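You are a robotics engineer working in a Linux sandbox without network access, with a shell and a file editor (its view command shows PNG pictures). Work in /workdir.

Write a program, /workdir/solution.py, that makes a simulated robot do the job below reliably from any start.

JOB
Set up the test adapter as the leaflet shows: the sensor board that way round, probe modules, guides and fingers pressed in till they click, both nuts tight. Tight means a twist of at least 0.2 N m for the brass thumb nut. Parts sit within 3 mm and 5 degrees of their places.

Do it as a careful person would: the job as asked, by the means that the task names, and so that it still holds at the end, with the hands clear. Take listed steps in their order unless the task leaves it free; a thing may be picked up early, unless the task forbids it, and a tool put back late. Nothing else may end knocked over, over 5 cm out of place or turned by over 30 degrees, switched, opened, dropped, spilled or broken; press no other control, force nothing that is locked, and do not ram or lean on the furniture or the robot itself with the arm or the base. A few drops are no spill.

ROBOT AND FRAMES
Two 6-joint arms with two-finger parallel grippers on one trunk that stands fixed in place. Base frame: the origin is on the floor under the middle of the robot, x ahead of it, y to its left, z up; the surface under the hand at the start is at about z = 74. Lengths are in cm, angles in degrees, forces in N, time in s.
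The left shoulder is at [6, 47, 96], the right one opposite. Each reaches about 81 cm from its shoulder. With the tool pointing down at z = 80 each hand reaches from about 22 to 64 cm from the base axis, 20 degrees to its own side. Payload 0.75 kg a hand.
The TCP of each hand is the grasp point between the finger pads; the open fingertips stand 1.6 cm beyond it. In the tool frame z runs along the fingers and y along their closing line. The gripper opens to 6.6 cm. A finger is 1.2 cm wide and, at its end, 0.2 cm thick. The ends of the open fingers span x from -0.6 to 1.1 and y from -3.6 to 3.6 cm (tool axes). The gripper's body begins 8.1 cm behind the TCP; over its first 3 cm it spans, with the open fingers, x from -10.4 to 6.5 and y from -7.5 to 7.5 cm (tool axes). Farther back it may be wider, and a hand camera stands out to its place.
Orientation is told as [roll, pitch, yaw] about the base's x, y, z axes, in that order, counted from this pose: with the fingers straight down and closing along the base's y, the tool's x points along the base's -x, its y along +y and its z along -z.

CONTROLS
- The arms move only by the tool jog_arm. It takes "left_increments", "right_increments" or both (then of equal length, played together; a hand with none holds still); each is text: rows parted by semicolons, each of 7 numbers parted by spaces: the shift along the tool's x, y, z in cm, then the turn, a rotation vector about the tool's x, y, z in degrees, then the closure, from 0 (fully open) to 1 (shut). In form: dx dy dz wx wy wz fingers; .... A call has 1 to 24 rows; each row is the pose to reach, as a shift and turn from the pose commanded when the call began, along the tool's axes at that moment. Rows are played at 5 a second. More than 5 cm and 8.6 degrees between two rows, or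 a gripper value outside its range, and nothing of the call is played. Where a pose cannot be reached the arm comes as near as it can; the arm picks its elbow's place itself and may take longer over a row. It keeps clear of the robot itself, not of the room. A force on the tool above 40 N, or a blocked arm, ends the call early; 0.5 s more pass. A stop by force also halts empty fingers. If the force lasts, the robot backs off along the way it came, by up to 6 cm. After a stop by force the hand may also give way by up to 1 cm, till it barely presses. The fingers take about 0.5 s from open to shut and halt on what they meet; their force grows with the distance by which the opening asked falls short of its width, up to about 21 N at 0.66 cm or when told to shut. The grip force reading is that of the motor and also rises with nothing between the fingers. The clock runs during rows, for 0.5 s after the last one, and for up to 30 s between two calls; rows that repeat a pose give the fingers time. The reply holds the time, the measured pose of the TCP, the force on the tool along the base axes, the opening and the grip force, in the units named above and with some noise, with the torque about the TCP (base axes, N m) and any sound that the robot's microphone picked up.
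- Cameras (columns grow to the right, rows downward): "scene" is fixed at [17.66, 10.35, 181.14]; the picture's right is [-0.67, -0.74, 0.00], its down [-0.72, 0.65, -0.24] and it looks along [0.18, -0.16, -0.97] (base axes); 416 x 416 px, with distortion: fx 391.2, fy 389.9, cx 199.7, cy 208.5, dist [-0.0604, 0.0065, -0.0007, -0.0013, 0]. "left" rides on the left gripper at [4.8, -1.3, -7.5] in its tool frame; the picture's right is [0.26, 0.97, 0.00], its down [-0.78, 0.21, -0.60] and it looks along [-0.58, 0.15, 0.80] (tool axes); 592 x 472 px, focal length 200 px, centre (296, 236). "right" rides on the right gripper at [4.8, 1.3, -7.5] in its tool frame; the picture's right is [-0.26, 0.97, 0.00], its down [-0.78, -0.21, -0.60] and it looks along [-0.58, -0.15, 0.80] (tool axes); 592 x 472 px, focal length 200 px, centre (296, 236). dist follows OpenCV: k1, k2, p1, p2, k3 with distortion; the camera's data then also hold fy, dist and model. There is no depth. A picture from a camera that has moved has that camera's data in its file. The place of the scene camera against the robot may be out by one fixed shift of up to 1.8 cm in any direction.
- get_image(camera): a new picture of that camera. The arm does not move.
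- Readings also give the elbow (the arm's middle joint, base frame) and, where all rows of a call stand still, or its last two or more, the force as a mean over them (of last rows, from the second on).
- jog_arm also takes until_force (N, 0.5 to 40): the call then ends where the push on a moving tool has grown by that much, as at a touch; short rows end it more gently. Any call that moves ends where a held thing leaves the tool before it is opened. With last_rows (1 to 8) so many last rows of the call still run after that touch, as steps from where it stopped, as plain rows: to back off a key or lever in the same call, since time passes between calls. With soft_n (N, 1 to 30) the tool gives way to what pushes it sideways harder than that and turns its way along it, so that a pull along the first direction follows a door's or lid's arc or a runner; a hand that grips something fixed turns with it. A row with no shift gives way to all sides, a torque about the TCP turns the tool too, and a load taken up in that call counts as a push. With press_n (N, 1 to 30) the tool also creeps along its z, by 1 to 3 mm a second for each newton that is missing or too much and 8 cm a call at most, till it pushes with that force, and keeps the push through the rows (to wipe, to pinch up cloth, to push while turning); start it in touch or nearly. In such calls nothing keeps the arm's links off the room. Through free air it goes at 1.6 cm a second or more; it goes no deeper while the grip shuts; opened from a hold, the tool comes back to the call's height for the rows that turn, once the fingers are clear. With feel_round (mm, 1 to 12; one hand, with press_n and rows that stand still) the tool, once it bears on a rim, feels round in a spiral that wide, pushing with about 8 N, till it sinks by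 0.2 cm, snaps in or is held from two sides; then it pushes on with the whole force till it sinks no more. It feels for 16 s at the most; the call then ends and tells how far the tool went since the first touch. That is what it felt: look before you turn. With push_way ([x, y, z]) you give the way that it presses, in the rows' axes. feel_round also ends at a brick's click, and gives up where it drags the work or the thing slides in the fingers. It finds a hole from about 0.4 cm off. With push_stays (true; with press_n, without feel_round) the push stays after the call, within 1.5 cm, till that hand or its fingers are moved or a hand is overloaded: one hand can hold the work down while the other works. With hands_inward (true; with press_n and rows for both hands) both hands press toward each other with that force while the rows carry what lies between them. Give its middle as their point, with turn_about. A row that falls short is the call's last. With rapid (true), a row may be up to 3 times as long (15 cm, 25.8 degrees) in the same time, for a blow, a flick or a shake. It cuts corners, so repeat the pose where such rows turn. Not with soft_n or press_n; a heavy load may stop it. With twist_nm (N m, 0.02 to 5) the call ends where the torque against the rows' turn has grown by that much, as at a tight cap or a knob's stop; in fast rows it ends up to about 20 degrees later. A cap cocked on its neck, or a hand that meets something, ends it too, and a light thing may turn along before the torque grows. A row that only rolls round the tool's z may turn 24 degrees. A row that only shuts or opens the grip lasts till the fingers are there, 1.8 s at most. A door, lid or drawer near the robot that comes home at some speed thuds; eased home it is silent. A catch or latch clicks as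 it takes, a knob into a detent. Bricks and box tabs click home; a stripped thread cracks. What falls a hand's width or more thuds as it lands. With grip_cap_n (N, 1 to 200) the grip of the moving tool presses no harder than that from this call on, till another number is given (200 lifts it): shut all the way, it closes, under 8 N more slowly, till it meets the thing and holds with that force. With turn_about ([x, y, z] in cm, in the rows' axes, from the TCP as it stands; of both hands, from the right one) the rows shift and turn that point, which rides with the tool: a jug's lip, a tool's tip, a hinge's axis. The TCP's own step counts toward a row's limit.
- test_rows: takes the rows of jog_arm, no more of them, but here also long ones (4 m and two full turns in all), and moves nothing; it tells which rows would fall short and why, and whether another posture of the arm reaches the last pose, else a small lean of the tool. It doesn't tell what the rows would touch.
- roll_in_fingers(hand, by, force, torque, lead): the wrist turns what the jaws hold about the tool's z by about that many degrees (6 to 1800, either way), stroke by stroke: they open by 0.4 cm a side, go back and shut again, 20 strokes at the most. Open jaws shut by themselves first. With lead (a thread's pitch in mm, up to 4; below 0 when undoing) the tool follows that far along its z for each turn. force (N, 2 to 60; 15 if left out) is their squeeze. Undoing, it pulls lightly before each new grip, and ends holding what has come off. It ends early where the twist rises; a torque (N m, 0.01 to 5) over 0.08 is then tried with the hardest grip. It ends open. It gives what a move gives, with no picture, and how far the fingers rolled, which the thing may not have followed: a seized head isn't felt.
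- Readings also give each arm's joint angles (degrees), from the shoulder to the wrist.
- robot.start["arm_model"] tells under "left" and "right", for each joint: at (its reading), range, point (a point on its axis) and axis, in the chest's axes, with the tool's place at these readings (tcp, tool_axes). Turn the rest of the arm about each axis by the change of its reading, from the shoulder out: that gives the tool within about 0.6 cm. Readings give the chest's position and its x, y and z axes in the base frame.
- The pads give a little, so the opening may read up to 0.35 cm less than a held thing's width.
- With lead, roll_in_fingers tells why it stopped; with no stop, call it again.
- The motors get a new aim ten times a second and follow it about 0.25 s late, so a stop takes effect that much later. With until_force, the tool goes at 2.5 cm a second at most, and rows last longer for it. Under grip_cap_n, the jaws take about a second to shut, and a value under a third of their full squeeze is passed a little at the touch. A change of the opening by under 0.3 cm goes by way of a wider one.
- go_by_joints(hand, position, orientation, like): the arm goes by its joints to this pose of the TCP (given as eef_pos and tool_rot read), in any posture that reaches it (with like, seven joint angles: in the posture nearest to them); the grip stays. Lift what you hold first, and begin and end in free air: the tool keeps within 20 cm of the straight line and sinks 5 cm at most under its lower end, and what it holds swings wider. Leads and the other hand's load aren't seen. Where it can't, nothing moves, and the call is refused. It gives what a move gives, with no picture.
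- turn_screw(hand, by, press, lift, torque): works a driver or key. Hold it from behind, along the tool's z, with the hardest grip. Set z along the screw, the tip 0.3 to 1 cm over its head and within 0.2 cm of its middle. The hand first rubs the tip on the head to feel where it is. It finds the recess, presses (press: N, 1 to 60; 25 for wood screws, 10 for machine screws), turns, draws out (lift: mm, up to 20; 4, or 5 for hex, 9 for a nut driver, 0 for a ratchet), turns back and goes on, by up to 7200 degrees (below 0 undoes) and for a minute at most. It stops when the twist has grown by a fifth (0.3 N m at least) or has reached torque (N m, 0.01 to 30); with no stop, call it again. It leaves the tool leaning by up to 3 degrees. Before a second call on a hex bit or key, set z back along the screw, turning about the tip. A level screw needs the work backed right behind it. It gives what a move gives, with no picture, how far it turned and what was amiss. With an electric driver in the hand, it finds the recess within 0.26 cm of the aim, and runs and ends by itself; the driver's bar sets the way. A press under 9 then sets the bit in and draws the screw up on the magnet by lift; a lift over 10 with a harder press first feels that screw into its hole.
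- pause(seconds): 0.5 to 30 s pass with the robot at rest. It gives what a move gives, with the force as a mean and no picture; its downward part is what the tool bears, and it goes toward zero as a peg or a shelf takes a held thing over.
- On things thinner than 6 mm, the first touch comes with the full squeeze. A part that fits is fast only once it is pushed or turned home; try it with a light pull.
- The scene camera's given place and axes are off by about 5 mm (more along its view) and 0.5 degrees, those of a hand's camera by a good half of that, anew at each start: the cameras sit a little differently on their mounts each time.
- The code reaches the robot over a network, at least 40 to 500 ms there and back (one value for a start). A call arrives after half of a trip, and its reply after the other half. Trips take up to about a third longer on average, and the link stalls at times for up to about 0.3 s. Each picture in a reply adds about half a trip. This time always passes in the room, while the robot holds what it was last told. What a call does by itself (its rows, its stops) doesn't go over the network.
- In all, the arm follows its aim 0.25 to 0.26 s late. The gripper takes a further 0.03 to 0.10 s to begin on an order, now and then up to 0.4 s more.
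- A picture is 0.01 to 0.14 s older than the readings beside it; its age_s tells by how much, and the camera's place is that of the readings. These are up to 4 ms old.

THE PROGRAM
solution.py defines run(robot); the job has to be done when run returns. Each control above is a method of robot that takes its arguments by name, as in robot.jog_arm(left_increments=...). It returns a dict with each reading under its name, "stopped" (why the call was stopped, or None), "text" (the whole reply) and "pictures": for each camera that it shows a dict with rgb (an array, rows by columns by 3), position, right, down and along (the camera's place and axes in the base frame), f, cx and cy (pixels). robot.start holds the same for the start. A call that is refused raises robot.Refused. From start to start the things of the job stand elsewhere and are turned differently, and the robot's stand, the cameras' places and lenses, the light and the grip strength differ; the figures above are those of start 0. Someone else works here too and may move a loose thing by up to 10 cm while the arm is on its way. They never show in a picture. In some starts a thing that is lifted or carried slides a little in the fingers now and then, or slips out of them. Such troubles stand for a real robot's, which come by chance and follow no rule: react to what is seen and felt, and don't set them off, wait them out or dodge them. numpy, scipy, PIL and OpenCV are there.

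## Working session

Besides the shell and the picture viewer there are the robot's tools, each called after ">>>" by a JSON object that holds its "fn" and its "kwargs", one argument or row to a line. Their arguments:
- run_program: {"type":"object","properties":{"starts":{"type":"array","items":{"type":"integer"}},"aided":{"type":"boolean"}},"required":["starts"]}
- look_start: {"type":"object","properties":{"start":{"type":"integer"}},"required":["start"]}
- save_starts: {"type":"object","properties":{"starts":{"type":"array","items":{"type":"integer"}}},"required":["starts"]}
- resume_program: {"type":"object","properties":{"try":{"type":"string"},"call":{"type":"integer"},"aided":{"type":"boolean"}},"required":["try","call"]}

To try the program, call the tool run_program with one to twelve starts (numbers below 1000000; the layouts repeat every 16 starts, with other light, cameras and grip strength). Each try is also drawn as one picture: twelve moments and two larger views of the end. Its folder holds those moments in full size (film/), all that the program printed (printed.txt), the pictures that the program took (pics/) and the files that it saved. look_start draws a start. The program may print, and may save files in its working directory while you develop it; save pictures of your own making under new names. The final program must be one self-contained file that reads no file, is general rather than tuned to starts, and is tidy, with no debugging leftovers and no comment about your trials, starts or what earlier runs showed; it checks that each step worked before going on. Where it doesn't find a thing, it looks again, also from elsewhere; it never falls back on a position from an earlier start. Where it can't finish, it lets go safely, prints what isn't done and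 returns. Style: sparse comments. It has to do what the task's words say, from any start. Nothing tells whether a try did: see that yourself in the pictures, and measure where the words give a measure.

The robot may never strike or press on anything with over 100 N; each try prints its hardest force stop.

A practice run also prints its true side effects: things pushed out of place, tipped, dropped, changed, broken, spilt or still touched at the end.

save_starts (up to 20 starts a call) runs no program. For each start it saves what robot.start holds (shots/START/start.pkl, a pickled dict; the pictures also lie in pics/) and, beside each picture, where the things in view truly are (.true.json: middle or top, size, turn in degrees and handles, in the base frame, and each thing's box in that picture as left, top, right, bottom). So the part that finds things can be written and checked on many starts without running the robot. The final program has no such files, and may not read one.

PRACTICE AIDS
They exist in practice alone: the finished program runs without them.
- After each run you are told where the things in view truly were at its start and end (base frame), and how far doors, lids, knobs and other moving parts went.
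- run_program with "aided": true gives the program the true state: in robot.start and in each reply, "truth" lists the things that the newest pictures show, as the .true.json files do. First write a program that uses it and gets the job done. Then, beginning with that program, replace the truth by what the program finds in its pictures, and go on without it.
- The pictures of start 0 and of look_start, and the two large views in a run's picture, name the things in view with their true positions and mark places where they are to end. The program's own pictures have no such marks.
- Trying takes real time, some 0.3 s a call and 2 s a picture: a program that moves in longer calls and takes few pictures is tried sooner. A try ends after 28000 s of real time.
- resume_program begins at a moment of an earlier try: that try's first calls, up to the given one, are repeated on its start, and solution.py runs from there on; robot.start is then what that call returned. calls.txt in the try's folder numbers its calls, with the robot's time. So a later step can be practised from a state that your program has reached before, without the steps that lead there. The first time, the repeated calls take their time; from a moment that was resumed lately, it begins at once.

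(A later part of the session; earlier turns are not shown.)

```bash
cd /workdir; cat src/e_plan.py; cat harness.py; cat sm.sh sec.sh ed.py
```

```text
# ------------------------------------------------------------ grips and room

PAD = np.array([0.5, 0.0, 1.3])
TIP_CORNERS = np.array([(-0.6, 0.0, 1.66), (1.1, 0.0, 1.66)])
HEELS, TRUNK = np.array([(-11.5, 0.0, -13.7), (0.0, 0.0, -HAND)]), 20.5


def hull(points):
    return np.asarray(points), np.unique(ConvexHull(points).equations.round(5), axis=0)


FINGER = [hull(np.vstack([corners((-0.6, 1.1), (0, 0.22), (1.66,)), corners((-2.8, 2.5), (0.4, 2.95), (-4.3, -5.9))])),
          hull(SLIDE)]
BODY = [hull(corners(*span)) for span in (
    ((-2.3, 2.1), (-7.6, 7.6), (-9.9, -7.3)), ((2.0, 6.6), (0.1, 2.9), (-9.4, -6.8)),
    ((-4.0, 3.2), (-3.4, 3.4), (-23.0, -9.8)), ((-11.5, -4.0), (-2.5, 2.5), (-13.7, -9.3)))]


def skin(shape):
    """Points on the edges and faces of a shape's solids."""
    if not hasattr(shape, 'skin'):
        points = []
        for low, high in shape.boxes:
            for axis in range(3):
                for step in (0.2, 0.7):
                    spans = [np.linspace(a, b, int((b - a) / step) + 2) if (k == axis) == (step < 0.5) else (a, b)
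                             for k, (a, b) in enumerate(zip(low, high))]
                    points.append(corners(*spans))
        for x, y, z0, z1, r in shape.drums:
            turn = np.linspace(0, 2 * np.pi, int(r * 20) + 4)
            points += [np.c_[x + r * np.cos(turn), y + r * np.sin(turn), np.full(len(turn), z)]
                       for z in np.linspace(z0, z1, int((z1 - z0) / 0.35) + 2)]
        shape.skin = np.vstack(points)
    return shape.skin


def distance_to(shape, points):
    nearest = np.full(len(points), np.inf)
    for low, high in shape.boxes:
        nearest = np.minimum(nearest, np.maximum(low - points, points - high).max(1))
    for x, y, z0, z1, r in shape.drums:
        aside = np.hypot(points[:, 0] - x, points[:, 1] - y) - r
        nearest = np.minimum(nearest, np.max([aside, z0 - points[:, 2], points[:, 2] - z1], 0))
    return nearest


class Room:
    """The solids of some things and the table, to keep the hand clear of."""

    def __init__(self, placed):
        self.placed = placed
        self.points = np.vstack([np.zeros((1, 3))] + [apply(T, skin(shape)) for shape, T in placed])

    def clearance(self, side, T, width):
        """How far the fingers and the hand's body are from the nearest solid."""
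        local = apply(inv(T), self.points)
        local = local[(np.abs(local[:, 1]) < 10) & (np.abs(local[:, 0] + 2.5) < 11.5) & (local[:, 2] < 4)]
        near = local[(np.abs(local[:, 0]) < 4) & (local[:, 2] > -9)]
        near[:, 1] = np.abs(near[:, 1]) - width / 2
        back = local[local[:, 2] < -4] * [1, -1 if side == 'left' else 1, 1]
        fingers, body = (min([3.0] + [(points @ faces[:, :3].T + faces[:, 3]).max(1).min() for _, faces in hulls
                                      if len(points)]) for points, hulls in ((near, FINGER), (back, BODY)))
        tips = apply(T, np.vstack([on_finger(FINGER[0][0], width, sign) for sign in (-1, 1)]))
        for shape, pose in self.placed:
            if norm(pose[:2, 3] - T[:2, 3]) < 16:
                fingers = min(fingers, distance_to(shape, apply(inv(pose), tips)).min())
        mirrored = np.vstack([points for points, _ in BODY]) * [1, -1 if side == 'left' else 1, 1]
        return min(fingers, tips[:, 2].min() - TABLE), min(body, apply(T, mirrored)[:, 2].min() - TABLE)

    def distance(self, shape, T):
        """How far a shape at that pose is from the nearest solid."""
        near = self.points[np.abs(self.points - T[:3, 3]).max(1) < np.abs(skin(shape)).max() * 1.5 + 5]
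        return min(5.0, distance_to(shape, apply(inv(T), near)).min()) if len(near) else 5.0


class Grip:
    """A way to hold a thing: the tool's pose in the thing's frame, and the width between the pads.

    A canted grip leans across the fingers too, to reach farther; level is the same grip without that.
    In a rough grip the thing may turn any way.
    """

    def __init__(self, point, floor, heading, tilt, width, cost, back=0.0, cant=0):
        R = rot(rz(heading)[:, 0] * cant) @ leaning(heading, tilt)
        place = point - (R @ PAD + back * rz(heading)[:, 0])[:2]
        self.pose = frame(np.r_[place, floor - abs(cant) / 55 - (TIP_CORNERS @ R.T)[:, 2].min()], R)
        self.tilt, self.width, self.cant = tilt, width, cant
        dbg(setattr(self, 'heading', heading))
        self.cost, self.cornered, self.rough = cost + (tilt / 45) ** 4 + abs(cant) / 8, heading % 90 != 0, False
        self.level = Grip(point, floor, heading, tilt, width, cost, back) if cant else self


def grips(floor, heading, width, cost=0.0, point=(0.0, 0.0), back=0.0, tilts=range(15, 56, 4), cant=0):
    """Grips at all tilts; floor is the height of the fingers' lowest corner."""
    return [Grip(np.array(point), floor, heading, tilt, width, cost, back, cant) for tilt in tilts]


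def rough_grips(shape, rest):
    """Grips from all sides and at all heights, on a thing that lies in that way."""
    points, found = apply(rest.pose, skin(shape)), []
    for floor in np.arange(0.15, max(points[:, 2].max() - 1.0, 0.2), 1.3):
        for heading in range(0, 360, 12):
            width = 2 * np.abs(points[points[:, 2] > floor] @ rz(heading)[:, 1]).max()
            for cant in (0, -14, 14) if width < OPEN - 1 else ():
                raised = floor + abs(cant) * (1 + width / 2) / 55
                found += grips(raised, heading, width, floor, tilts=range(7, 64, 8), cant=cant)
    for grip in found:
        grip.pose, grip.rough, grip.level = inv(rest.pose) @ grip.pose, True, grip
    return found


def strain(arm, T):
    """How awkward a pose is for the arm; endless where it is out of reach."""
    if not 20 < norm(wrist_of(arm.side, T)) < 62.5 or np.hypot(*apply(T, HEELS)[:, :2].T).min() < TRUNK:
        return np.inf
    q = arm.joints(T)
    margin = np.minimum(q - LIMITS[:, 0], LIMITS[:, 1] - q).min()
    if margin < 0:
        return np.inf
    return (max(0, 40 - q[2]) / 10) ** 2 + (max(0, 20 - abs(q[4])) / 10) ** 2 + max(0, 1 - margin / 5) \
        + (q[3] / 130) ** 2 + (q[5] / 170) ** 2


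def tightness(fingers, body):
    if fingers < -0.1 or body < 0.3:
        return np.inf
    return 4 * max(0, 0.3 - fingers) + 15 * max(0, -fingers) + 2 * max(0, 1.2 - body) ** 2


def stance(arm, turns, pose, grip, room, spare, rise, bound=np.inf, pivot=0.0):
    """The cheapest tool pose for this grip on a thing at that pose, with its cost; the thing may pivot that much."""
    poses = [pose @ turn @ grip.pose for turn in turns]
    best = bound, None
    for cost, T in sorted(((strain(arm, T), T) for T in poses), key=lambda option: option[0]):
        if cost >= best[0]:
            break
        cost = max(cost, strain(arm, shifted(T, rise * UP)))
        cost += min(2.0, strain(arm, T @ frame(PAD, ry(pivot)) @ frame(-PAD))) if pivot else 0
        cost += tightness(*room.clearance(arm.side, T, grip.width + spare)) if cost < best[0] else 0
        best = (cost, T) if cost < best[0] else best
    return best if best[1] is not None else (np.inf, None)


# --------------------------------------------------------- kinds and their seats

class Rest:
    """A way for a thing to lie; pose leads from a level frame on its support to the thing's own."""

    def __init__(self, pose, spots, grips, span, steady=True):
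        self.pose, self.spots, self.grips, self.span, self.steady = pose, spots, grips, span, steady


class Kind:
    """A sort of part: its shape, the turns that leave it the same, and the ways it can lie, upright first."""

    def __init__(self, name, shape, spots, grips=(), turns=(0, 180), steady=True):
        self.name, self.shape, self.turns = name, shape, [frame(turn=rz(angle)) for angle in turns]
        self.round, self.foot = len(turns) > 2, -skin(shape)[:, 2].min()
        span = 0 if self.round else 360 // len(turns)
        self.rests = [Rest(frame(self.foot * UP), [(colour, points + self.foot * UP, weight)
                                                   for colour, points, weight in spots], grips, span, steady)]

    def fallen(self, colour, size, turns, details=None):
        """Adds the ways to lie after a fall, for a body of that size; details colour the other solids."""
        self.paint = list(zip((colour,) + (details or 2 * (colour,)), solids(self.shape)))
        for turn in turns:
            middle = turn @ (0, 0, size[2] / 2)
            pose = frame(np.r_[-middle[:2], -(skin(self.shape) @ turn.T)[:, 2].min()], turn)
            extent, height = np.abs(turn @ size), middle[2] + pose[2, 3]
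            inverted, own = turn[2, 2] < -0.5, []
            for heading in (0, 90, 180, 270):
                endwise = abs(rz(heading)[:, 1] @ turn[:, 2]) > 0.5
                width = np.ptp(skin(self.shape)[:, 2]) if endwise else np.abs(rz(heading)[:, 1]) @ extent
                if not (endwise and self.round):
                    own += grips(max(0.12, height - 0.8), heading, width, 2.0 * endwise,
                                 tilts=range(-15, 35, 12) if endwise else range(-50, 56, 7))
            for grip in own:
                grip.pose = inv(pose) @ grip.pose
            self.rests.append(Rest(pose, blob(colour, extent[:2], height), own,
                                   0 if inverted and self.round else 180 if inverted else 360, not inverted))
        return self


class Thing:
    """A part; astray tells that it isn't where pose says, and fumbles how often it got away from a grip."""

    def __init__(self, kind, pose, holder=None):
        self.kind, self.pose, self.holder, self.rest = kind, pose, holder, kind.rests[0]
        self.astray, self.done, self.fumbles = False, False, 0


def blob(colour, size, z):
    """The coloured spots of a small part."""
    around = rim((0, 0), np.add(size, 1.7), z)
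    return [(colour, patch((0, 0), np.multiply(size, 0.85), z), 2.0), (colour, around, -1.0), ('mat', around, 0.5)]


def slab(colour, size, z, inner=None):
    """The coloured spots of a large part."""
    inner = patch((0, 0), size, z, (3, 10)) if inner is None else inner
    return [(colour, inner, 2.0), ('mat', rim((0, 0), np.add(size, 2.2), z / 2, 24), 1.5),
            ('mat', rim((0, 0), np.subtract(size, 1.3), z, 24), -1.0)]


ROUND = range(-180, 180, 12)
ON_SIDE, ON_END, INVERTED = rx(90), ry(90), rx(180)
POCKETS = corners((-2.9, 2.9), (7.2, 2.4, -2.4, -7.2), (1.2,))
STANDS = corners((0,), (4.5, 0, -4.5), (4.2,))

LEAFLET = Kind('leaflet', leaflet_shape(), [
    ('white', patch((2.5, 0), (3, 40), 0, (3, 16)), 2.0), ('mat', patch((-1.2, 0), (0, 40), 0, (1, 16)), 1.5),
    ('mat', corners((1.0,), (-24, -23, 23, 24), (0,)), 0.7)], turns=(0,))
BASE = Kind('base', base_shape(), [('grey', patch((0, 0), (9, 23), 0, (4, 10)), 2.0),
                                   ('mat', rim((0, 0), np.array([11.5, 25.5]), -1, 24), 1.5)])
TRAY = Kind('tray', tray_shape(), slab('black', (10, 18), 1.2, np.vstack([
    patch((0, 0), (0, 18), 1.2, (1, 8)), patch((0, 0), (10, 14.4), 1.2, (4, 3))])))
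STAND = Kind('finger stand', block_shape(),
             slab('black', (5.8, 12.8), 4.0, corners((-1.8, 1.8), range(-5, 6, 2), (3.6,)))
             + [('black', STANDS + 1.3 * UP, -0.4)])
RACK = Kind('plate rack', rack_shape(), [
    ('black', corners((-4.6, -3.6, 3.8, 4.8), (-4.8, -4.2, 4.2, 4.8), (0.9,)), 2.0),
    ('black', corners((-4.6, -3.6, 3.8, 4.8), (-5.7, -3.3, 3.3, 5.7), (0.9,)), -1.0)])
CARRIER = Kind('carrier', carrier_shape(), slab('white', (5.6, 21.6), PLATE, np.vstack([
    corners((-1.9, 0, 1.9), (-10, -8.3, -6.6, 6.6, 8.3, 10), (PLATE,)),
    corners((-2.2, 2.2), range(-4, 5, 2), (PLATE,))]))
    + [('white', patch((0, 0), (0, 10), 0.4, (1, 5)), -0.7)],
    grips(0.1, 0, 5.04, point=(0, 8.28)) + grips(0.1, 0, 5.04, point=(0, -8.28)))
BOARD = Kind('sensor board', board_shape(), [
    ('green', corners((-1.5, 0, 1.5), (-3.7, -2.5, 2.3, 3.8, 5.3), (0.16,)), 2.0),
    ('green', rim((0, 0), np.array([6.2, 14]), 0), -1.0), ('white', patch((0, 0), (2, 2.6), 1.5, (2, 2)), 0.5),
    ('blue', patch((0, -5.4), (3, 0), 1, (3, 1)), 1.0)],
    sum((grips(0.4, heading + half, width, cost) for half in (0, 180)
         for heading, width, cost in ((0, 3.0, 0), (90, 2.4, 0), (38.6, 3.84, 0.5), (-38.6, 3.84, 0.5))), []), (0,))
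BAR = Kind('bar', bridge_shape(), slab('brown', (3.6, 21.6), BRIDGE),
           sum((grips(0.1, 90, 3.6, 0.3 * s, (0, -s)) for s in (0, 2, 3, 4, 6)), [])
           + sum((grips(0.1, 90, 3.7, tilts=range(-15, 46, 10), cant=cant)
                  for cant in (0, -7, 7, -13, 13, -19, 19)), []))
MODULE_GRIPS = grips(1.6, 0, 0.6, back=-0.1) + grips(1.6, 90, 1.6, 2.5, back=-0.2) \
    + grips(1.6, 64, 1.7, 1.5, back=-0.2) + grips(1.6, -64, 1.7, 1.5, back=-0.2)
RED, BLUE, YELLOW = (Kind(colour + ' probe module', module_shape(), blob(colour, (2.6, 1.5), 0.7), MODULE_GRIPS)
                     .fallen(colour, (2.6, 1.5, 1.4), (ON_SIDE, ON_END, INVERTED), ('black', None))
                     for colour in ('red', 'blue', 'yellow'))
GUIDE = Kind('guide', guide_shape(), blob('black', (3.2, 1.2), 0.7), grips(0.15, 0, 1.2) + grips(0.2, 90, 3.2)
             + grips(0.15, 69.6, 3.39, 0.5) + grips(0.15, -69.6, 3.39, 0.5)) \
    .fallen('black', (3.2, 1.2, 1.2), (ON_SIDE, ON_END))
SHORT_SLEEVE = Kind('short sleeve', sleeve_shape(SHORT), blob('black', (1.7, 1.7), 0.9), grips(0.4, 0, 1.76),
                    ROUND).fallen('black', (1.76, 1.76, SHORT), (ON_SIDE,))
TALL_SLEEVE = Kind('tall sleeve', sleeve_shape(TALL), [
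    ('grey', rim((0, 0), np.full(2, 1.1), TALL, 8), 2.0), ('grey', rim((0, 0), np.full(2, 3.4), TALL), -1.0),
    ('mat', rim((0, 0), np.full(2, 4.4), 1.5), 0.5)], grips(1.3, 0, 1.76), ROUND) \
    .fallen('grey', (1.76, 1.76, TALL), (ON_SIDE,))
NUT = Kind('nut', nut_shape(), blob('yellow', (2.3, 2.3), 0.9), grips(0.3, 0, 2.5), ROUND) \
    .fallen('yellow', (2.5, 2.5, 1.4), (ON_SIDE, INVERTED))
WHITE_PIN, ORANGE_PIN = (
    Kind(name + ' finger', pin_shape(length), blob(colour, (1.5, 1.5), 0.9), grips(0.25, 0, 1.6), ROUND, False)
    .fallen(colour, (1.6, 1.6, 1.4), (ON_SIDE, INVERTED))
    for name, colour, length in (('white', 'grey', 3.8), ('orange', 'orange', 2.4)))


class Seat:
    """A part's place on the base plate.

    The part may first touch at entry above it, is led down by reach from there, and is in its hole once it
    has sunk by depth. The fingers need room down to release above the seat. Host is the part that has the
    hole. The hand aims by beyond past the hole's middle, and still pushes with keep while the fingers open.
    """

    def __init__(self, kind, y, z, way, entry, reach, depth, release=0.0, host=None, beyond=0.0, keep=3.5):
        self.kind, self.pose, self.way, self.host = kind, frame((0, y, z)), way, host
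        self.entry, self.reach, self.depth, self.release = entry, reach, depth, release
        self.beyond, self.keep, self.thing, self.filled, self.strokes = beyond, keep, None, False, []


def leaflet_steps():
    deck, top = SHORT + PLATE, SHORT + PLATE + TALL + BRIDGE
    return [
        [Seat(kind, (2.5 - k) * 1.9, 0, 'click', 0.7, 0.1, 0.22, beyond=0.13, keep=-1.5)
         for k, kind in enumerate((RED, BLUE, YELLOW, YELLOW, RED, BLUE))],
        [Seat(SHORT_SLEEVE, y, 0, 'slip_on', STUD_TOP, 0.6, 0.35, 0.1) for y in (-STUD, STUD)],
        [Seat(CARRIER, 0, SHORT, 'span', STUD_TOP - SHORT, 0.5, 0.3, 0.3)],
        [Seat(GUIDE, y, deck, 'click', 0.6, 0.1, 0.22, host=CARRIER) for y in (-6.83, 6.83)],
        [Seat(BOARD, 0, deck, 'slip_on', 1.15, 0.6, 0.35, host=CARRIER)],
        [Seat(TALL_SLEEVE, y, deck, 'slip_on', STUD_TOP - deck, 0.6, 0.35, 0.1) for y in (-STUD, STUD)],
        [Seat(BAR, 0, top - BRIDGE, 'span', STUD_TOP - top + BRIDGE, 0.5, 0.3, 0.3)],
        [Seat(NUT, y, top, 'slip_on', STUD_TOP - top, 0.6, 0.3, 0.8) for y in (-STUD, STUD)],
        [Seat(kind, y, top, 'click', kind.foot, 0.6, 0.4, host=BAR)
         for kind, y in ((WHITE_PIN, 4.2), (ORANGE_PIN, 0), (WHITE_PIN, -4.2))]]
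import glob,pickle,time,builtins,sys,traceback,os
def dbg(*a): pass
for _f in sorted(glob.glob('/workdir/src/*.py')): exec(compile(open(_f).read(),_f,'exec'))
np.set_printoptions(precision=2,suppress=True,linewidth=190)
class Spy:
    def __init__(s,robot):
        s.robot=robot; s.truth=None; s.seen={}; s.start=robot.start; s.Refused=robot.Refused; s.n=0; s.f=open('log.pkl','wb'); s.t=robot.start.get('t',0)
        pickle.dump(('start',{},dict(robot.start)),s.f)
    def __getattr__(s,name):
        fn=getattr(s.robot,name)
        def call(**kw):
            try: r=fn(**kw)
            except s.Refused as e:
                pickle.dump((name,kw,{'refused':str(e)}),s.f); say('REFUSED',name,str(e)[:200]); raise
            s.n+=1; s.t=r.get('t',s.t); s.truth=r.get('truth') or s.truth; s.seen.update({(t['name'],tuple(t['centre'])):t for t in r.get('truth') or []}); pickle.dump((name,kw,dict(r)),s.f); s.f.flush()
            extra=[l for l in r['text'].split('\n') if l and 'joints allow' not in l and 'stops so far' not in l and not l.startswith(('t:','left_','right_','chest','truth','{')) and name!='get_image']
            if extra or r['stopped']: say('   <<',s.n,name,r['stopped'],' | '.join(extra)[:260])
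            return r
        return call
_out=None
def say(*a):
    global _out
    if _out is None: _out=open('out.txt','w')
    print(*a,file=_out); _out.flush()
_k=[0]
def snap(tag,view,items=(),others=()):
    loc=sys._getframe(1).f_locals
    if tag in('sight','held','examine','nut'):
        th=loc['hold'].thing if tag=='held' else loc.get('main') or loc.get('thing') or loc['nut']
        with open('obs.log','ab') as f: pickle.dump((loc['self'].robot.n,tag,th.kind.name,view.pose.copy(),items[0][1].copy(),np.packbits(view.free),loc['self'].active.pose),f)
    im=cv2.resize(view.rgb[:,:,::-1],None,fx=2,fy=2,interpolation=cv2.INTER_CUBIC)
    for k,(shape,T) in enumerate(items):
        if not (shape.lines or shape.rings): continue
        p,t,w=visible_edges(view,shape,T,others,pitch=4)
        for u in (view.project(apply(T,p))+0.5)*2-0.5:
            cv2.circle(im,(int(round(u[0]*16)),int(round(u[1]*16))),12,[(255,0,255),(0,255,255),(0,0,255),(255,255,0)][k%4],-1,cv2.LINE_AA,4)
    os.makedirs('s',exist_ok=True); cv2.imwrite('s/%03d_%s.jpg'%(_k[0],tag),im); _k[0]+=1
    return '#%d'%(_k[0]-1)
def grasp(tip,heading,tilt,spin=0):
    R=leaning(heading,tilt,spin); return frame(np.array(tip,float)-R@TIP,R)
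class _P(pickle.Pickler):
    def persistent_id(s,o): return 'robot' if isinstance(o,Spy) else None
class _U(pickle.Unpickler):
    def persistent_load(s,p): return s.robot
    def find_class(s,m,n): return globals()[n] if n in globals() and isinstance(globals()[n],type) and not m.startswith('numpy') else super().find_class(m,n)
import types
_mod=types.ModuleType('devsol'); sys.modules['devsol']=_mod
def save(robot,tag,state):
    for k,v in list(globals().items()):
        if isinstance(v,type) and v.__module__ in ('builtins',globals().get('__name__'),'devsol') and k==v.__name__ and k not in dir(builtins): v.__module__='devsol'; setattr(_mod,k,v)
    with open('ck_%s.pkl'%tag,'wb') as f: _P(f).dump(state)
    say('CHECKPOINT',tag,'call',robot.n,'t',robot.t)
def load(robot,run,tag):
    u=_U(open('/workdir/runs/%s/ck_%s.pkl'%(run,tag),'rb')); u.robot=robot; return u.load()
def dbg(*a):
    a=[x for x in a if x is not None and x is not False]
    if a: say(*a)
def drive(robot,upto=99,resume=None,skip=(),go_on=False):
    """dev run: survey + seats, with a checkpoint after each"""
    robot=Spy(robot); t0=time.time()
    try:
        if resume:
            job,seats=load(robot,*resume); fresh=sum(leaflet_steps(),[])
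            for s,f in zip(seats,fresh): s.__dict__.update({k:v for k,v in f.__dict__.items() if k not in('thing','filled')})
            job.__dict__.setdefault('misses',[]); job.__dict__.setdefault('unheard',0)
            for a in job.arms: a.take(robot.start if 'left_width' in robot.start else robot.pause(seconds=.5))
        else:
            job,seats=Job(robot),sum(leaflet_steps(),[]); job.survey(); audit(robot,job); save(robot,'survey',(job,seats))
        for k,seat in enumerate(seats[:upto]):
            if k in skip or seat.thing and seat.thing.done: continue
            try: job.install(seat)
            except Halt as e:
                if not (go_on and seat.way=='click' and seat.kind is not GUIDE): raise
                say('STOPPED',e); job.withdraw()
            job.secure(seats); save(robot,'s%d'%k,(job,seats)); say('cpu %.0f wall %.0f'%(time.process_time(),time.time()-t0))
    except Halt as e: say('STOPPED',e); print('STOPPED',e)
    job.withdraw(); say('END calls',robot.n)
def _pid(s,o):
    if isinstance(o,Spy): return 'robot'
    if isinstance(o,Kind): return 'K'+o.name
    if isinstance(o,Rest):
        for k in _kinds().values():
            if o in k.rests: return 'R%d%s'%(k.rests.index(o),k.name)
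def _kinds(): return {k.name:k for k in globals().values() if isinstance(k,Kind)}
_P.persistent_id=_pid
_U.persistent_load=lambda s,p: s.robot if p=='robot' else _kinds()[p[1:]] if p[0]=='K' else _kinds()[p[2:]].rests[int(p[1])]
View.__getstate__=lambda s:{k:v for k,v in s.__dict__.items() if k not in('field','tones','shades','light')}
_NAMES={'guide':'board guide','short sleeve':'short black','tall sleeve':'tall silver','nut':'thumb nut','white finger':'white pressure','orange finger':'orange pressure','carrier':'board carrier','bar':'bridge bar'}
def truth(robot,kind):
    T=[t for t in getattr(robot,'truth',None) or [] if _NAMES.get(kind.name,kind.name) in t['name']]
    return 'TRUE '+' '.join('%s y%.0f t%s'%(t['centre'],t.get('yaw',0),t.get('tilt')) for t in T) if T else None
def dropping(p,seed,kinds=None):
    """dev: lets parts fall out of the fingers somewhere on their first carry"""
    rng=np.random.default_rng(seed); go=Bench.go; seen=set()
    def patched(self,arm,T):
        h=self.hold
        if h and h.arm is arm and id(h.thing) not in seen:
            seen.add(id(h.thing))
            if rng.random()<(.8 if h.thing.kind in TOPS else .12 if "module" in h.thing.kind.name else p) and (kinds is None or h.thing.kind in kinds):
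                def follow(path,width=None):
                    del arm.follow
                    k=int(rng.random()*len(path)); arm.follow(path[:k+1]); say('DROP',h.thing.kind.name,'at',h.place[:3,3])
                    arm.fingers(arm.width+.8,4); arm.fingers(0,4); raise Halt('dropped on purpose')
                arm.follow=follow
        return go(self,arm,T)
    Bench.go=patched
def audit(robot,job):
    T={}
    for t in (robot.start.get('truth') or []): T[t['name'],tuple(t['centre'])]=t
    for t in getattr(robot,'seen',{}).values(): T[t['name'],tuple(t['centre'])]=t
    out=[]
    for th in job.things:
        c=[np.array(t['centre']) for t in T.values() if _NAMES.get(th.kind.name,th.kind.name) in t['name']]
        if c: out.append('%s %.1f'%(th.kind.name[:5],min(norm((p-apply(th.pose,skin(th.kind.shape).mean(0)*[0,0,1]))[:2]) for p in c)))
    say('AUDIT',len(job.things),', '.join(out))
TIP=np.array([0.25,0,1.68])
def dropping_lift(ps,seed):
    """dev: lets parts fall out of the fingers while they are first lifted"""
    rng=np.random.default_rng(seed); pick=Hands.pick; seen=set()
    def patched(self,hold,lift):
        arm=hold.arm; name=hold.thing.kind.name
        if id(hold.thing) not in seen and rng.random()<next(p for k,p in ps.items() if k in name):
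            def move(T,pace=2.5):
                del arm.move
                h=rng.uniform(0.15,1.1); h=min(h,1)*lift
                arm.move(shifted(arm.pose,h*UP),pace); say('DROP',name,'at',hold.place[:3,3],'lift %.1f'%h)
                arm.fingers(arm.width+.6,4); arm.move(T,pace); arm.fingers(0,4); raise Halt('dropped on purpose')
            arm.move=move
        seen.add(id(hold.thing))
        try: return pick(self,hold,lift)
        finally: arm.__dict__.pop('move',None)
    Hands.pick=patched
#!/bin/bash
# sm.sh RUN : one line per seat, with halts
for d in runs/$1*; do echo "#### $d"; python3 - $d/out.txt <<'P'
import sys,re
cur=None;out=[]
for l in open(sys.argv[1]):
    l=re.sub(r'\s+',' ',l)
    if l.startswith('====='):
        m=re.match(r'===== (.*) \[.*attempt (\d+) call (\d+)',l); n=''.join(w[:3] for w in m.group(1).split()[:2])
        out.append('| %s@%s%s'%(n,m.group(3),'' if m.group(2)=='0' else '(retry)'))
    elif l.startswith('land'): out.append('.')
    elif l.startswith(' loosen'): out.append('LOOSE')
    elif l.startswith('level'): out.append('l')
    elif l.startswith('press'): out.append('P')
    elif 'staged' in l: out.append('S')
    elif l.startswith('salvage'): out.append('SALV')
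    elif l.startswith('DROP'): out.append('DROP')
    elif l.startswith('HALT') and 'purpose' in l: pass
    elif l.startswith('HALT'): out.append('<'+l[5:].strip()+'>')
    elif '<<' in l:
        for w in ('pop','thud','40 N','out of reach','crack','blocked'):
            if w in l: out.append('!'+w)
    elif l.startswith(('STOPPED','END','REFUSED')): out.append(l)
print(' '.join(out).replace(' .','.'))
P
done
#!/bin/bash
# sec.sh run from_regex [nlines] : filtered log from first match
tr -s ' ' < /workdir/runs/$1/out.txt | grep -v "^ base\|^cpu\|^ open\|^ host" | awk -v p="$2" '$0~p{f=1} f' | head -${3:-60} | cut -c1-${4:-150}
def sub(f,a,b):
    f='/workdir/src/'+[x for x in __import__('os').listdir('/workdir/src') if x.startswith(f)][0]
    s=open(f).read(); assert s.count(a)==1,(f,s.count(a),a); open(f,'w').write(s.replace(a,b))
def cut(f,a,b,new=''):
    f='/workdir/src/'+[x for x in __import__('os').listdir('/workdir/src') if x.startswith(f)][0]
    s=open(f).read(); assert s.count(a)==1,(f,s.count(a),a); i=s.index(a); j=s.index(b,i+1) if b else len(s); open(f,'w').write(s[:i]+new+s[j:])
```

```bash
cd /workdir; grep -n "HALT\|=====\|out of reach\|meet the" runs/060_start322/out.txt | tail -40 | cut -c1-330; echo; grep -n "HALT\|=====\|out of reach" runs/060_start330/out.txt | tail -40 | cut -c1-330
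```

```text
190:   << 129 jog_arm None right hand out of reach, approached as far as the arm can: row 3 (row 3: the arm would meet the robot's body; short by 0.4 cm and 0.0 degrees)
191:HALT the right hand fell short
192:===== yellow probe module [0.   0.95 0.  ] attempt 3 call 129
195:   << 134 jog_arm None right hand out of reach, approached as far as the arm can: row 6 (row 6: the arm would meet the robot's body; short by 0.4 cm and 0.0 degrees)
196:HALT the right hand fell short
197:===== yellow probe module [0.   0.95 0.  ] attempt 4 call 134
201:   << 141 jog_arm None right hand out of reach, approached as far as the arm can: row 3 (row 3: the arm would meet the robot's body; short by 0.4 cm and 0.0 degrees)
202:HALT the right hand fell short
203:===== yellow probe module [0.   0.95 0.  ] attempt 5 call 141
207:   << 148 jog_arm None right hand out of reach, approached as far as the arm can: row 3 (row 3: the arm would meet the robot's body; short by 0.4 cm and 0.0 degrees)
208:HALT the right hand fell short
219:===== yellow probe module [ 0.   -0.95  0.  ] attempt 0 call 162
247:===== red probe module [ 0.   -2.85  0.  ] attempt 0 call 191
275:===== blue probe module [ 0.   -4.75  0.  ] attempt 0 call 220
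304:===== short sleeve [ 0.  -9.5  0. ] attempt 0 call 249
330:===== short sleeve [0.  9.5 0. ] attempt 0 call 274
358:===== carrier [0.  0.  1.8] attempt 0 call 304
365:HALT dropped on purpose
366:===== carrier [0.  0.  1.8] attempt 1 call 316
402:===== guide [ 0.   -6.83  2.6 ] attempt 0 call 350
430:===== guide [0.   6.83 2.6 ] attempt 0 call 375
438:HALT dropped on purpose
439:===== guide [0.   6.83 2.6 ] attempt 1 call 387
614:===== sensor board [0.  0.  2.6] attempt 0 call 471
641:===== tall sleeve [ 0.  -9.5  2.6] attempt 0 call 497
668:===== tall sleeve [0.  9.5 2.6] attempt 0 call 525
694:===== bar [0.  0.  5.6] attempt 0 call 552
733:===== nut [ 0.  -9.5  6.6] attempt 0 call 596
742:HALT dropped on purpose
743:===== nut [ 0.  -9.5  6.6] attempt 1 call 609
870:HALT stopped in row 2 (right hand): the held thing left the tool
871:===== nut [ 0.  -9.5  6.6] attempt 2 call 744
889:===== nut [0.  9.5 6.6] attempt 0 call 765
1066:===== white finger [0.  4.2 6.6] attempt 0 call 966
1094:===== orange finger [0.  0.  6.6] attempt 0 call 989
1101:HALT dropped on purpose
1102:===== orange finger [0.  0.  6.6] attempt 1 call 1000
1146:===== white finger [ 0.  -4.2  6.6] attempt 0 call 1034
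1153:HALT dropped on purpose
1154:===== white finger [ 0.  -4.2  6.6] attempt 1 call 1045

99:===== red probe module [0.   4.75 0.  ] attempt 0 call 50
132:===== blue probe module [0.   2.85 0.  ] attempt 0 call 87
161:===== yellow probe module [0.   0.95 0.  ] attempt 0 call 118
187:===== yellow probe module [ 0.   -0.95  0.  ] attempt 0 call 142
213:===== red probe module [ 0.   -2.85  0.  ] attempt 0 call 166
221:HALT dropped on purpose
222:===== red probe module [ 0.   -2.85  0.  ] attempt 1 call 179
250:   << 204 jog_arm None right hand out of reach, approached as far as the arm can: row 14 (row 14: joint 2 at its end (1 is at the shoulder); short by 0.7 cm and 0.0 degrees)
251:HALT the right hand fell short
252:===== red probe module [ 0.   -2.85  0.  ] attempt 2 call 204
289:===== blue probe module [ 0.   -4.75  0.  ] attempt 0 call 247
322:===== short sleeve [ 0.  -9.5  0. ] attempt 0 call 278
349:===== short sleeve [0.  9.5 0. ] attempt 0 call 306
378:===== carrier [0.  0.  1.8] attempt 0 call 337
408:===== guide [ 0.   -6.83  2.6 ] attempt 0 call 369
438:===== guide [0.   6.83 2.6 ] attempt 0 call 400
447:HALT dropped on purpose
448:===== guide [0.   6.83 2.6 ] attempt 1 call 413
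757:===== sensor board [0.  0.  2.6] attempt 0 call 544
765:HALT stopped in row 6 (left hand): the held thing left the tool
766:===== sensor board [0.  0.  2.6] attempt 1 call 554
798:===== tall sleeve [ 0.  -9.5  2.6] attempt 0 call 585
834:HALT stopped in row 7 (right hand): the held thing left the tool
835:===== tall sleeve [ 0.  -9.5  2.6] attempt 1 call 631
837:   << 636 jog_arm None right hand out of reach, approached as far as the arm can: row 1 (row 1: the arm is stretched; short by 0.4 cm and 1.0 degrees)
838:HALT the right hand fell short
839:===== tall sleeve [ 0.  -9.5  2.6] attempt 2 call 636
1090:HALT the tall sleeve is nowhere to be seen
1091:===== tall sleeve [ 0.  -9.5  2.6] attempt 3 call 722
1346:HALT the tall sleeve is nowhere to be seen
1347:===== tall sleeve [ 0.  -9.5  2.6] attempt 4 call 811
1588:HALT the tall sleeve is nowhere to be seen
1589:===== tall sleeve [ 0.  -9.5  2.6] attempt 5 call 897
1834:HALT the tall sleeve is nowhere to be seen
```

```bash
cd /workdir; grep -h "out of reach" runs/05[5-9]*/out.txt runs/060*/out.txt | cut -c1-330 | head -40; cat src/a_geom.py | sed -n 60,146p
```

```text
   << 654 jog_arm None right hand out of reach, approached as far as the arm can: row 1 (row 1: the arm is stretched; short by 0.0 cm and 3.0 degrees)
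   << 122 jog_arm None right hand out of reach, approached as far as the arm can: row 17 (row 17: the arm would meet the robot's body; short by 0.3 cm and 0.0 degrees)
   << 129 jog_arm None right hand out of reach, approached as far as the arm can: row 3 (row 3: the arm would meet the robot's body; short by 0.4 cm and 0.0 degrees)
   << 134 jog_arm None right hand out of reach, approached as far as the arm can: row 6 (row 6: the arm would meet the robot's body; short by 0.4 cm and 0.0 degrees)
   << 141 jog_arm None right hand out of reach, approached as far as the arm can: row 3 (row 3: the arm would meet the robot's body; short by 0.4 cm and 0.0 degrees)
   << 148 jog_arm None right hand out of reach, approached as far as the arm can: row 3 (row 3: the arm would meet the robot's body; short by 0.4 cm and 0.0 degrees)
   << 204 jog_arm None right hand out of reach, approached as far as the arm can: row 14 (row 14: joint 2 at its end (1 is at the shoulder); short by 0.7 cm and 0.0 degrees)
   << 636 jog_arm None right hand out of reach, approached as far as the arm can: row 1 (row 1: the arm is stretched; short by 0.4 cm and 1.0 degrees)
    return T @ frame(step[:3], rot(step[3:]))


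def between(A, B):
    """The step with which nudge(A, step) is B."""
    D = inv(A) @ B
    return np.r_[D[:3, 3], unrot(D[:3, :3])]


def norm(v):
    return float(np.linalg.norm(v))


def unit(v):
    return np.asarray(v, float) / max(norm(v), 1e-9)


def corners(xs, ys, zs):
    return np.array([(x, y, z) for x in xs for y in ys for z in zs], float)


def wrap(angle, period=360.0):
    return (angle + period / 2) % period - period / 2


def yaw_of(T):
    return float(np.degrees(np.arctan2(T[1, 0] - T[0, 1], T[0, 0] + T[1, 1])))


def lean_of(T):
    return float(np.degrees(np.arccos(np.clip(T[2, 2], -1, 1))))


def leaning(heading, tilt, spin=0.0):
    """Tool axes: fingers tilted from straight down toward the heading, then spun."""
    return rz(heading) @ ry(-tilt) @ rz(spin) @ DOWN


# -------------------------------------------------------------- kinematics

SHOULDER = np.array([6.0, -47.0, 96.0])
UPPER, FORE, HAND = np.array([5.955, 0.0, 30.0]), 30.0, 19.98
MIRROR = np.diag([1.0, -1.0, 1.0, 1.0])
FLANGE = ry(-90) @ DOWN


def sided(side, T):
    return MIRROR @ T @ MIRROR if side == 'left' else T


def forward(side, q):
    upper = rz(q[0]) @ ry(q[1])
    fore = upper @ ry(q[2] - 90)
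    R = fore @ rx(q[3]) @ ry(q[4]) @ rx(q[5]) @ FLANGE
    return sided(side, frame(SHOULDER + upper @ UPPER + fore[:, 0] * FORE + R[:, 2] * HAND, R))


def jacobian(side, q):
    """The tool's shift (cm) and turn (degrees) along the base's axes, per degree of each joint."""
    T = forward(side, q)
    moved = [forward(side, q + 0.01 * e) for e in np.eye(6)]
    return np.array([np.r_[M[:3, 3] - T[:3, 3], unrot(M[:3, :3] @ T[:3, :3].T)] for M in moved]).T / 0.01


def wrist_of(side, T):
    T = sided(side, T)
    return T[:3, 3] - HAND * T[:3, 2] - SHOULDER


def arm_joints(w):
    """Waist, shoulder and elbow for a place of the wrist, told from the shoulder."""
    a, d = norm(UPPER), norm(w)
    crank = np.degrees(np.arctan2(UPPER[0], UPPER[2]))
    bend = np.degrees(np.arccos(np.clip((d * d - a * a - FORE ** 2) / (2 * a * FORE), -1, 1)))
    rise = np.degrees(np.arcsin(w[2] / d) + np.arccos(np.clip((d * d + a * a - FORE ** 2) / (2 * a * d), -1, 1)))
    return np.array([np.degrees(np.arctan2(w[1], w[0])), 90 - crank - rise, bend + crank])


def joints_for(side, T, near=None):
    """Joint angles for a pose: the wrist nearest to near, or else with the least forearm roll."""
    q = arm_joints(wrist_of(side, T))
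    E = (rz(q[0]) @ ry(q[1] + q[2] - 90)).T @ sided(side, T)[:3, :3] @ FLANGE.T
    w = np.degrees([np.arctan2(E[1, 0], -E[2, 0]), np.arccos(np.clip(E[0, 0], -1, 1)), np.arctan2(E[0, 1], E[0, 2])])
    other = wrap(w * [1, -1, 1] + [180, 0, 180])
    if near is None:
        return np.r_[q, w if abs(w[0]) < 115 else other]
    return np.r_[q, min((w, other), key=lambda v: norm(v - near[3:]))]
```

```bash
cd /workdir; sed -n 165,210p runs/060_start322/out.txt | cut -c1-200; echo; sed -n 798,842p runs/060_start330/out.txt | cut -c1-200; sed -n 240,256p runs/060_start330/out.txt | cut -c1-200
```

```text
  cand yellow probe module 2 [ 47.68 -20.17  75.3 ] yaw 150 score 1.08 share 0.92 n 26
  cand yellow probe module 2 [ 47.74 -20.01  75.3 ] yaw 165 score 1.07 share 0.88 n 25
  cand yellow probe module 2 [ 47.65 -20.28  75.3 ] yaw 135 score 1.03 share 0.90 n 25
  cand yellow probe module 1 [ 48.08 -19.76  74.75] yaw -120 score 0.98 share 0.50 n 14
  cand yellow probe module 0 [ 46.84 -19.47  74.67] yaw 135 score 0.96 share 0.59 n 14
  cand yellow probe module 3 [ 48.09 -19.73  76.5 ] yaw 105 score 0.71 share 0.36 n 14
  cand yellow probe module 0 [ 46.82 -19.34  74.67] yaw 150 score 0.59 share 0.57 n 14
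  cand yellow probe module 0 [ 46.84 -19.42  74.67] yaw 135 score 0.59 share 0.59 n 14
  cand yellow probe module 2 [ 46.56 -18.79  75.3 ] yaw -60 score 0.56 share 0.58 n 19
  cand yellow probe module 1 [ 47.4  -18.6   74.75] yaw -30 score 0.55 share 0.46 n 13
  spot 2.00 (2, array([ 46.98, -19.79,  75.29])) #23 TRUE [46.4, -20.0, 75.3] y58 t90 [43.5, -28.1, 76.1] y-111 t0
plan yellow probe module direct inf
  staged 0 right 0 -36 0 [ 29.   -15.    74.67] 60
go right [ 46.01 -19.2   80.19] floor 81.0 least 1.00 wanted 0.90 21
sight yellow probe module share 0.72 n 23 tint 1.00 [ 0.   -0.1  -0.13 -0.35  0.15  0.08] #24
   hover [0.04 0.   1.89] slant 0.18 3.2
grip 1.38 of 1.50 [ 0.07 -0.11 -0.16 -0.2   0.02 -0.29]
  held 0.77 0.77 n 20 [ 0.01 -0.01 -0.2  -0.    0.26 -0.01] 1.38 #25
go right [ 28.63 -15.63  78.92] floor 81.0 least 2.70 wanted 1.00 25
   << 122 jog_arm None right hand out of reach, approached as far as the arm can: row 17 (row 17: the arm would meet the robot's body; short by 0.3 cm and 0.0 degrees)
HALT the right hand fell short
===== yellow probe module [0.   0.95 0.  ] attempt 2 call 122
  held 0.84 0.84 n 23 [ 0.02 -0.   -0.2   0.01 -0.11 -0.  ] 1.38 #26
go right [ 28.64 -15.62  78.93] floor 0.0 least 2.70 wanted 1.00 5
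  held 0.87 0.87 n 23 [ 0.01 -0.   -0.2   0.01  0.21 -0.  ] 1.38 #27
   << 129 jog_arm None right hand out of reach, approached as far as the arm can: row 3 (row 3: the arm would meet the robot's body; short by 0.4 cm and 0.0 degrees)
HALT the right hand fell short
===== yellow probe module [0.   0.95 0.  ] attempt 3 call 129
  held 0.85 0.85 n 22 [ 0.02 -0.01 -0.2   0.01  0.24 -0.01] 1.38 #28
go right [ 28.63 -15.62  78.93] floor 0.0 least 2.70 wanted 1.00 5
   << 134 jog_arm None right hand out of reach, approached as far as the arm can: row 6 (row 6: the arm would meet the robot's body; short by 0.4 cm and 0.0 degrees)
HALT the right hand fell short
===== yellow probe module [0.   0.95 0.  ] attempt 4 call 134
  held 0.87 0.87 n 23 [ 0.02 -0.   -0.2   0.01 -0.05  0.  ] 1.38 #29
go right [ 28.64 -15.62  78.93] floor 0.0 least 2.70 wanted 1.00 5
  held 0.87 0.87 n 23 [ 0.01 -0.   -0.2   0.01  0.23 -0.  ] 1.38 #30
   << 141 jog_arm None right hand out of reach, approached as far as the arm can: row 3 (row 3: the arm would meet the robot's body; short by 0.4 cm and 0.0 degrees)
HALT the right hand fell short
===== yellow probe module [0.   0.95 0.  ] attempt 5 call 141
  held 0.87 0.87 n 23 [ 0.02 -0.   -0.2   0.01  0.19 -0.01] 1.38 #31
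go right [ 28.63 -15.63  78.93] floor 0.0 least 2.70 wanted 1.00 5
  held 0.87 0.87 n 23 [ 0.01 -0.   -0.2   0.01  0.32 -0.01] 1.38 #32
   << 148 jog_arm None right hand out of reach, approached as far as the arm can: row 3 (row 3: the arm would meet the robot's body; short by 0.4 cm and 0.0 degrees)
HALT the right hand fell short
STOPPED the yellow probe module could not be fitted
  held 0.87 0.87 n 23 [ 0.02 -0.   -0.2   0.01  0.07 -0.  ] 1.38 #33

===== tall sleeve [ 0.  -9.5  2.6] attempt 0 call 585
plan tall sleeve direct 0.63 ('right', 0, 15)
go left [ 24.  56. 100.] floor 81.0 least 1.00 wanted 0.90 27
go right [51.08 -2.24 81.19] floor 81.0 least 1.00 wanted 0.90 25
sight tall sleeve share 0.82 n 42 tint 1.00 [ 0.12  0.05  0.01 -0.   -0.   -0.  ] #128
   hover [-0.34 -0.17  1.46] slant 0.05 1.8
   hover [-0.34 -0.36  1.42] slant 0.05 2.2
   hover [-0.33 -0.36  1.32] slant 0.05 0.7
   hover [-0.24 -0.23  1.19] slant 0.05 1.4
grip 1.71 of 1.76 [-0.02 -0.17  0.32 -0.26 -0.14 -0.12]
  held 0.67 0.67 n 29 [-0.09  0.02  0.4  -0.01 -0.16 -0.  ] 1.71 #129
go right [ 58.1  -14.24  90.15] floor 81.0 least 1.14 wanted 1.00 9
  base [-0.03  0.05 -0.01  0.04 -0.02 -0.03]
  held 0.64 0.64 n 28 [-0.08  0.02  0.42 -0.02 -0.56 -0.  ] 1.63 #130
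   hover [-0.49 -0.22  0.11] slant 0.00 4.5
   hover [-0.22 -0.19  0.08] slant 0.00 11.0
   hover [-0.38 -0.24  0.21] slant 0.00 3.3
   hover [-0.26 -0.14  0.07] slant 0.00 9.5
land (0, 0) [-0.08 -0.08  0.03] 11.8 [-0.03  0.03 -0.05]
   push 4 0 [-0.06 -0.07  0.01] 12.4
   push 7 0 [-0.07 -0.08  0.  ] 12.9
   push 6 4 [-0.11 -0.12 -0.01] 11.1
   push 6 -4 [-0.28 -0.2  -0.09] 11.8
   push 8 0 [-0.27 -0.2  -0.11] 17.6
  base [ 0.03  0.04 -0.    0.04 -0.03 -0.09]
  held 0.66 0.66 n 27 [-0.16  0.01  0.39 -0.01 -3.46 -0.  ] 1.58 #131
   seen [-0.16 -0.15 -0.06] lean 2.4
   hover [-0.42 -0.27 -0.05] slant 0.00 2.3
   hover [-0.15 -0.15  1.05] slant 0.00 0.9
   hover [-0.39 -0.27 -0.01] slant 0.00 2.2
   hover [-0.35 -0.24 -0.03] slant 0.00 2.9
land (0, 0) [-0.31 -0.18 -0.48] 3.5 [-0.23  0.77 -0.07]
  base [ 0.02  0.06  0.01  0.07 -0.04 -0.08]
  held 0.70 0.70 n 27 [ -0.2    0.03   0.36  -0.02 -10.22  -0.  ] 1.58 #132
   seen [-0.04 -0.1  -0.48] lean 6.0
   << 631 jog_arm stopped in row 7 (right hand): the held thing left the tool; the commanded pose is now the measured one stopped in row 7 (right hand): the held thing left the tool; the commanded pos
HALT stopped in row 7 (right hand): the held thing left the tool
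===== tall sleeve [ 0.  -9.5  2.6] attempt 1 call 631
go right [ 52.79 -18.92  87.99] floor 81.0 least 1.00 wanted 0.90 12
   << 636 jog_arm None right hand out of reach, approached as far as the arm can: row 1 (row 1: the arm is stretched; short by 0.4 cm and 1.0 degrees)
HALT the right hand fell short
===== tall sleeve [ 0.  -9.5  2.6] attempt 2 call 636
go right [ 52.79 -18.92  87.99] floor 0.0 least 1.00 wanted 0.90 12
  cand tall sleeve 1 [ 67.5  -10.02  74.88] yaw 75 score 0.69 share 0.50 n 8
  cand tall sleeve 1 [ 70.77 -10.82  74.88] yaw -105 score 0.69 share 0.39 n 7
plan red probe module direct 6.38 ('right', 0, 27)
go right [ 33.22 -35.15  82.24] floor 81.0 least 1.00 wanted 0.90 17
sight red probe module share 0.85 n 28 tint 0.63 [-0.15 -0.04 -0.01 -0.01  0.   -0.02] #48
   hover [-0.59 -0.11  1.66] slant 0.08 1.2
   hover [-1.09 -0.76  1.34] slant 0.08 1.5
   hover [ 0.07 -0.31  1.83] slant 0.08 -0.1
   hover [ 0.19 -0.34  1.92] slant 0.08 0.8
grip 0.80 of 0.60 [ 0.36 -0.9   0.02 -2.98 -0.61 -1.94]
  held 0.39 0.83 n 28 [-0.28  0.01  0.14 -3.84 -2.92  2.66] 0.52 #49
go right [57.78 -7.36 82.49] floor 81.0 least 0.66 wanted 0.56 27
   << 204 jog_arm None right hand out of reach, approached as far as the arm can: row 14 (row 14: joint 2 at its end (1 is at the shoulder); short by 0.7 cm and 0.0 degrees)
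HALT the right hand fell short
===== red probe module [ 0.   -2.85  0.  ] attempt 2 call 204
  held 0.62 0.89 n 29 [-0.35  0.01  0.28 -2.52 -2.05  1.74] 0.52 #50
go right [ 37.37 -14.94  80.86] floor 81.0 least 2.33 wanted 1.00 21
  held 0.57 0.77 n 27 [-0.46  0.02  0.63 -0.03 -0.8   0.04] 0.52 #51
   hover [-0.07 -0.48  0.35] slant 0.10 2.9
```

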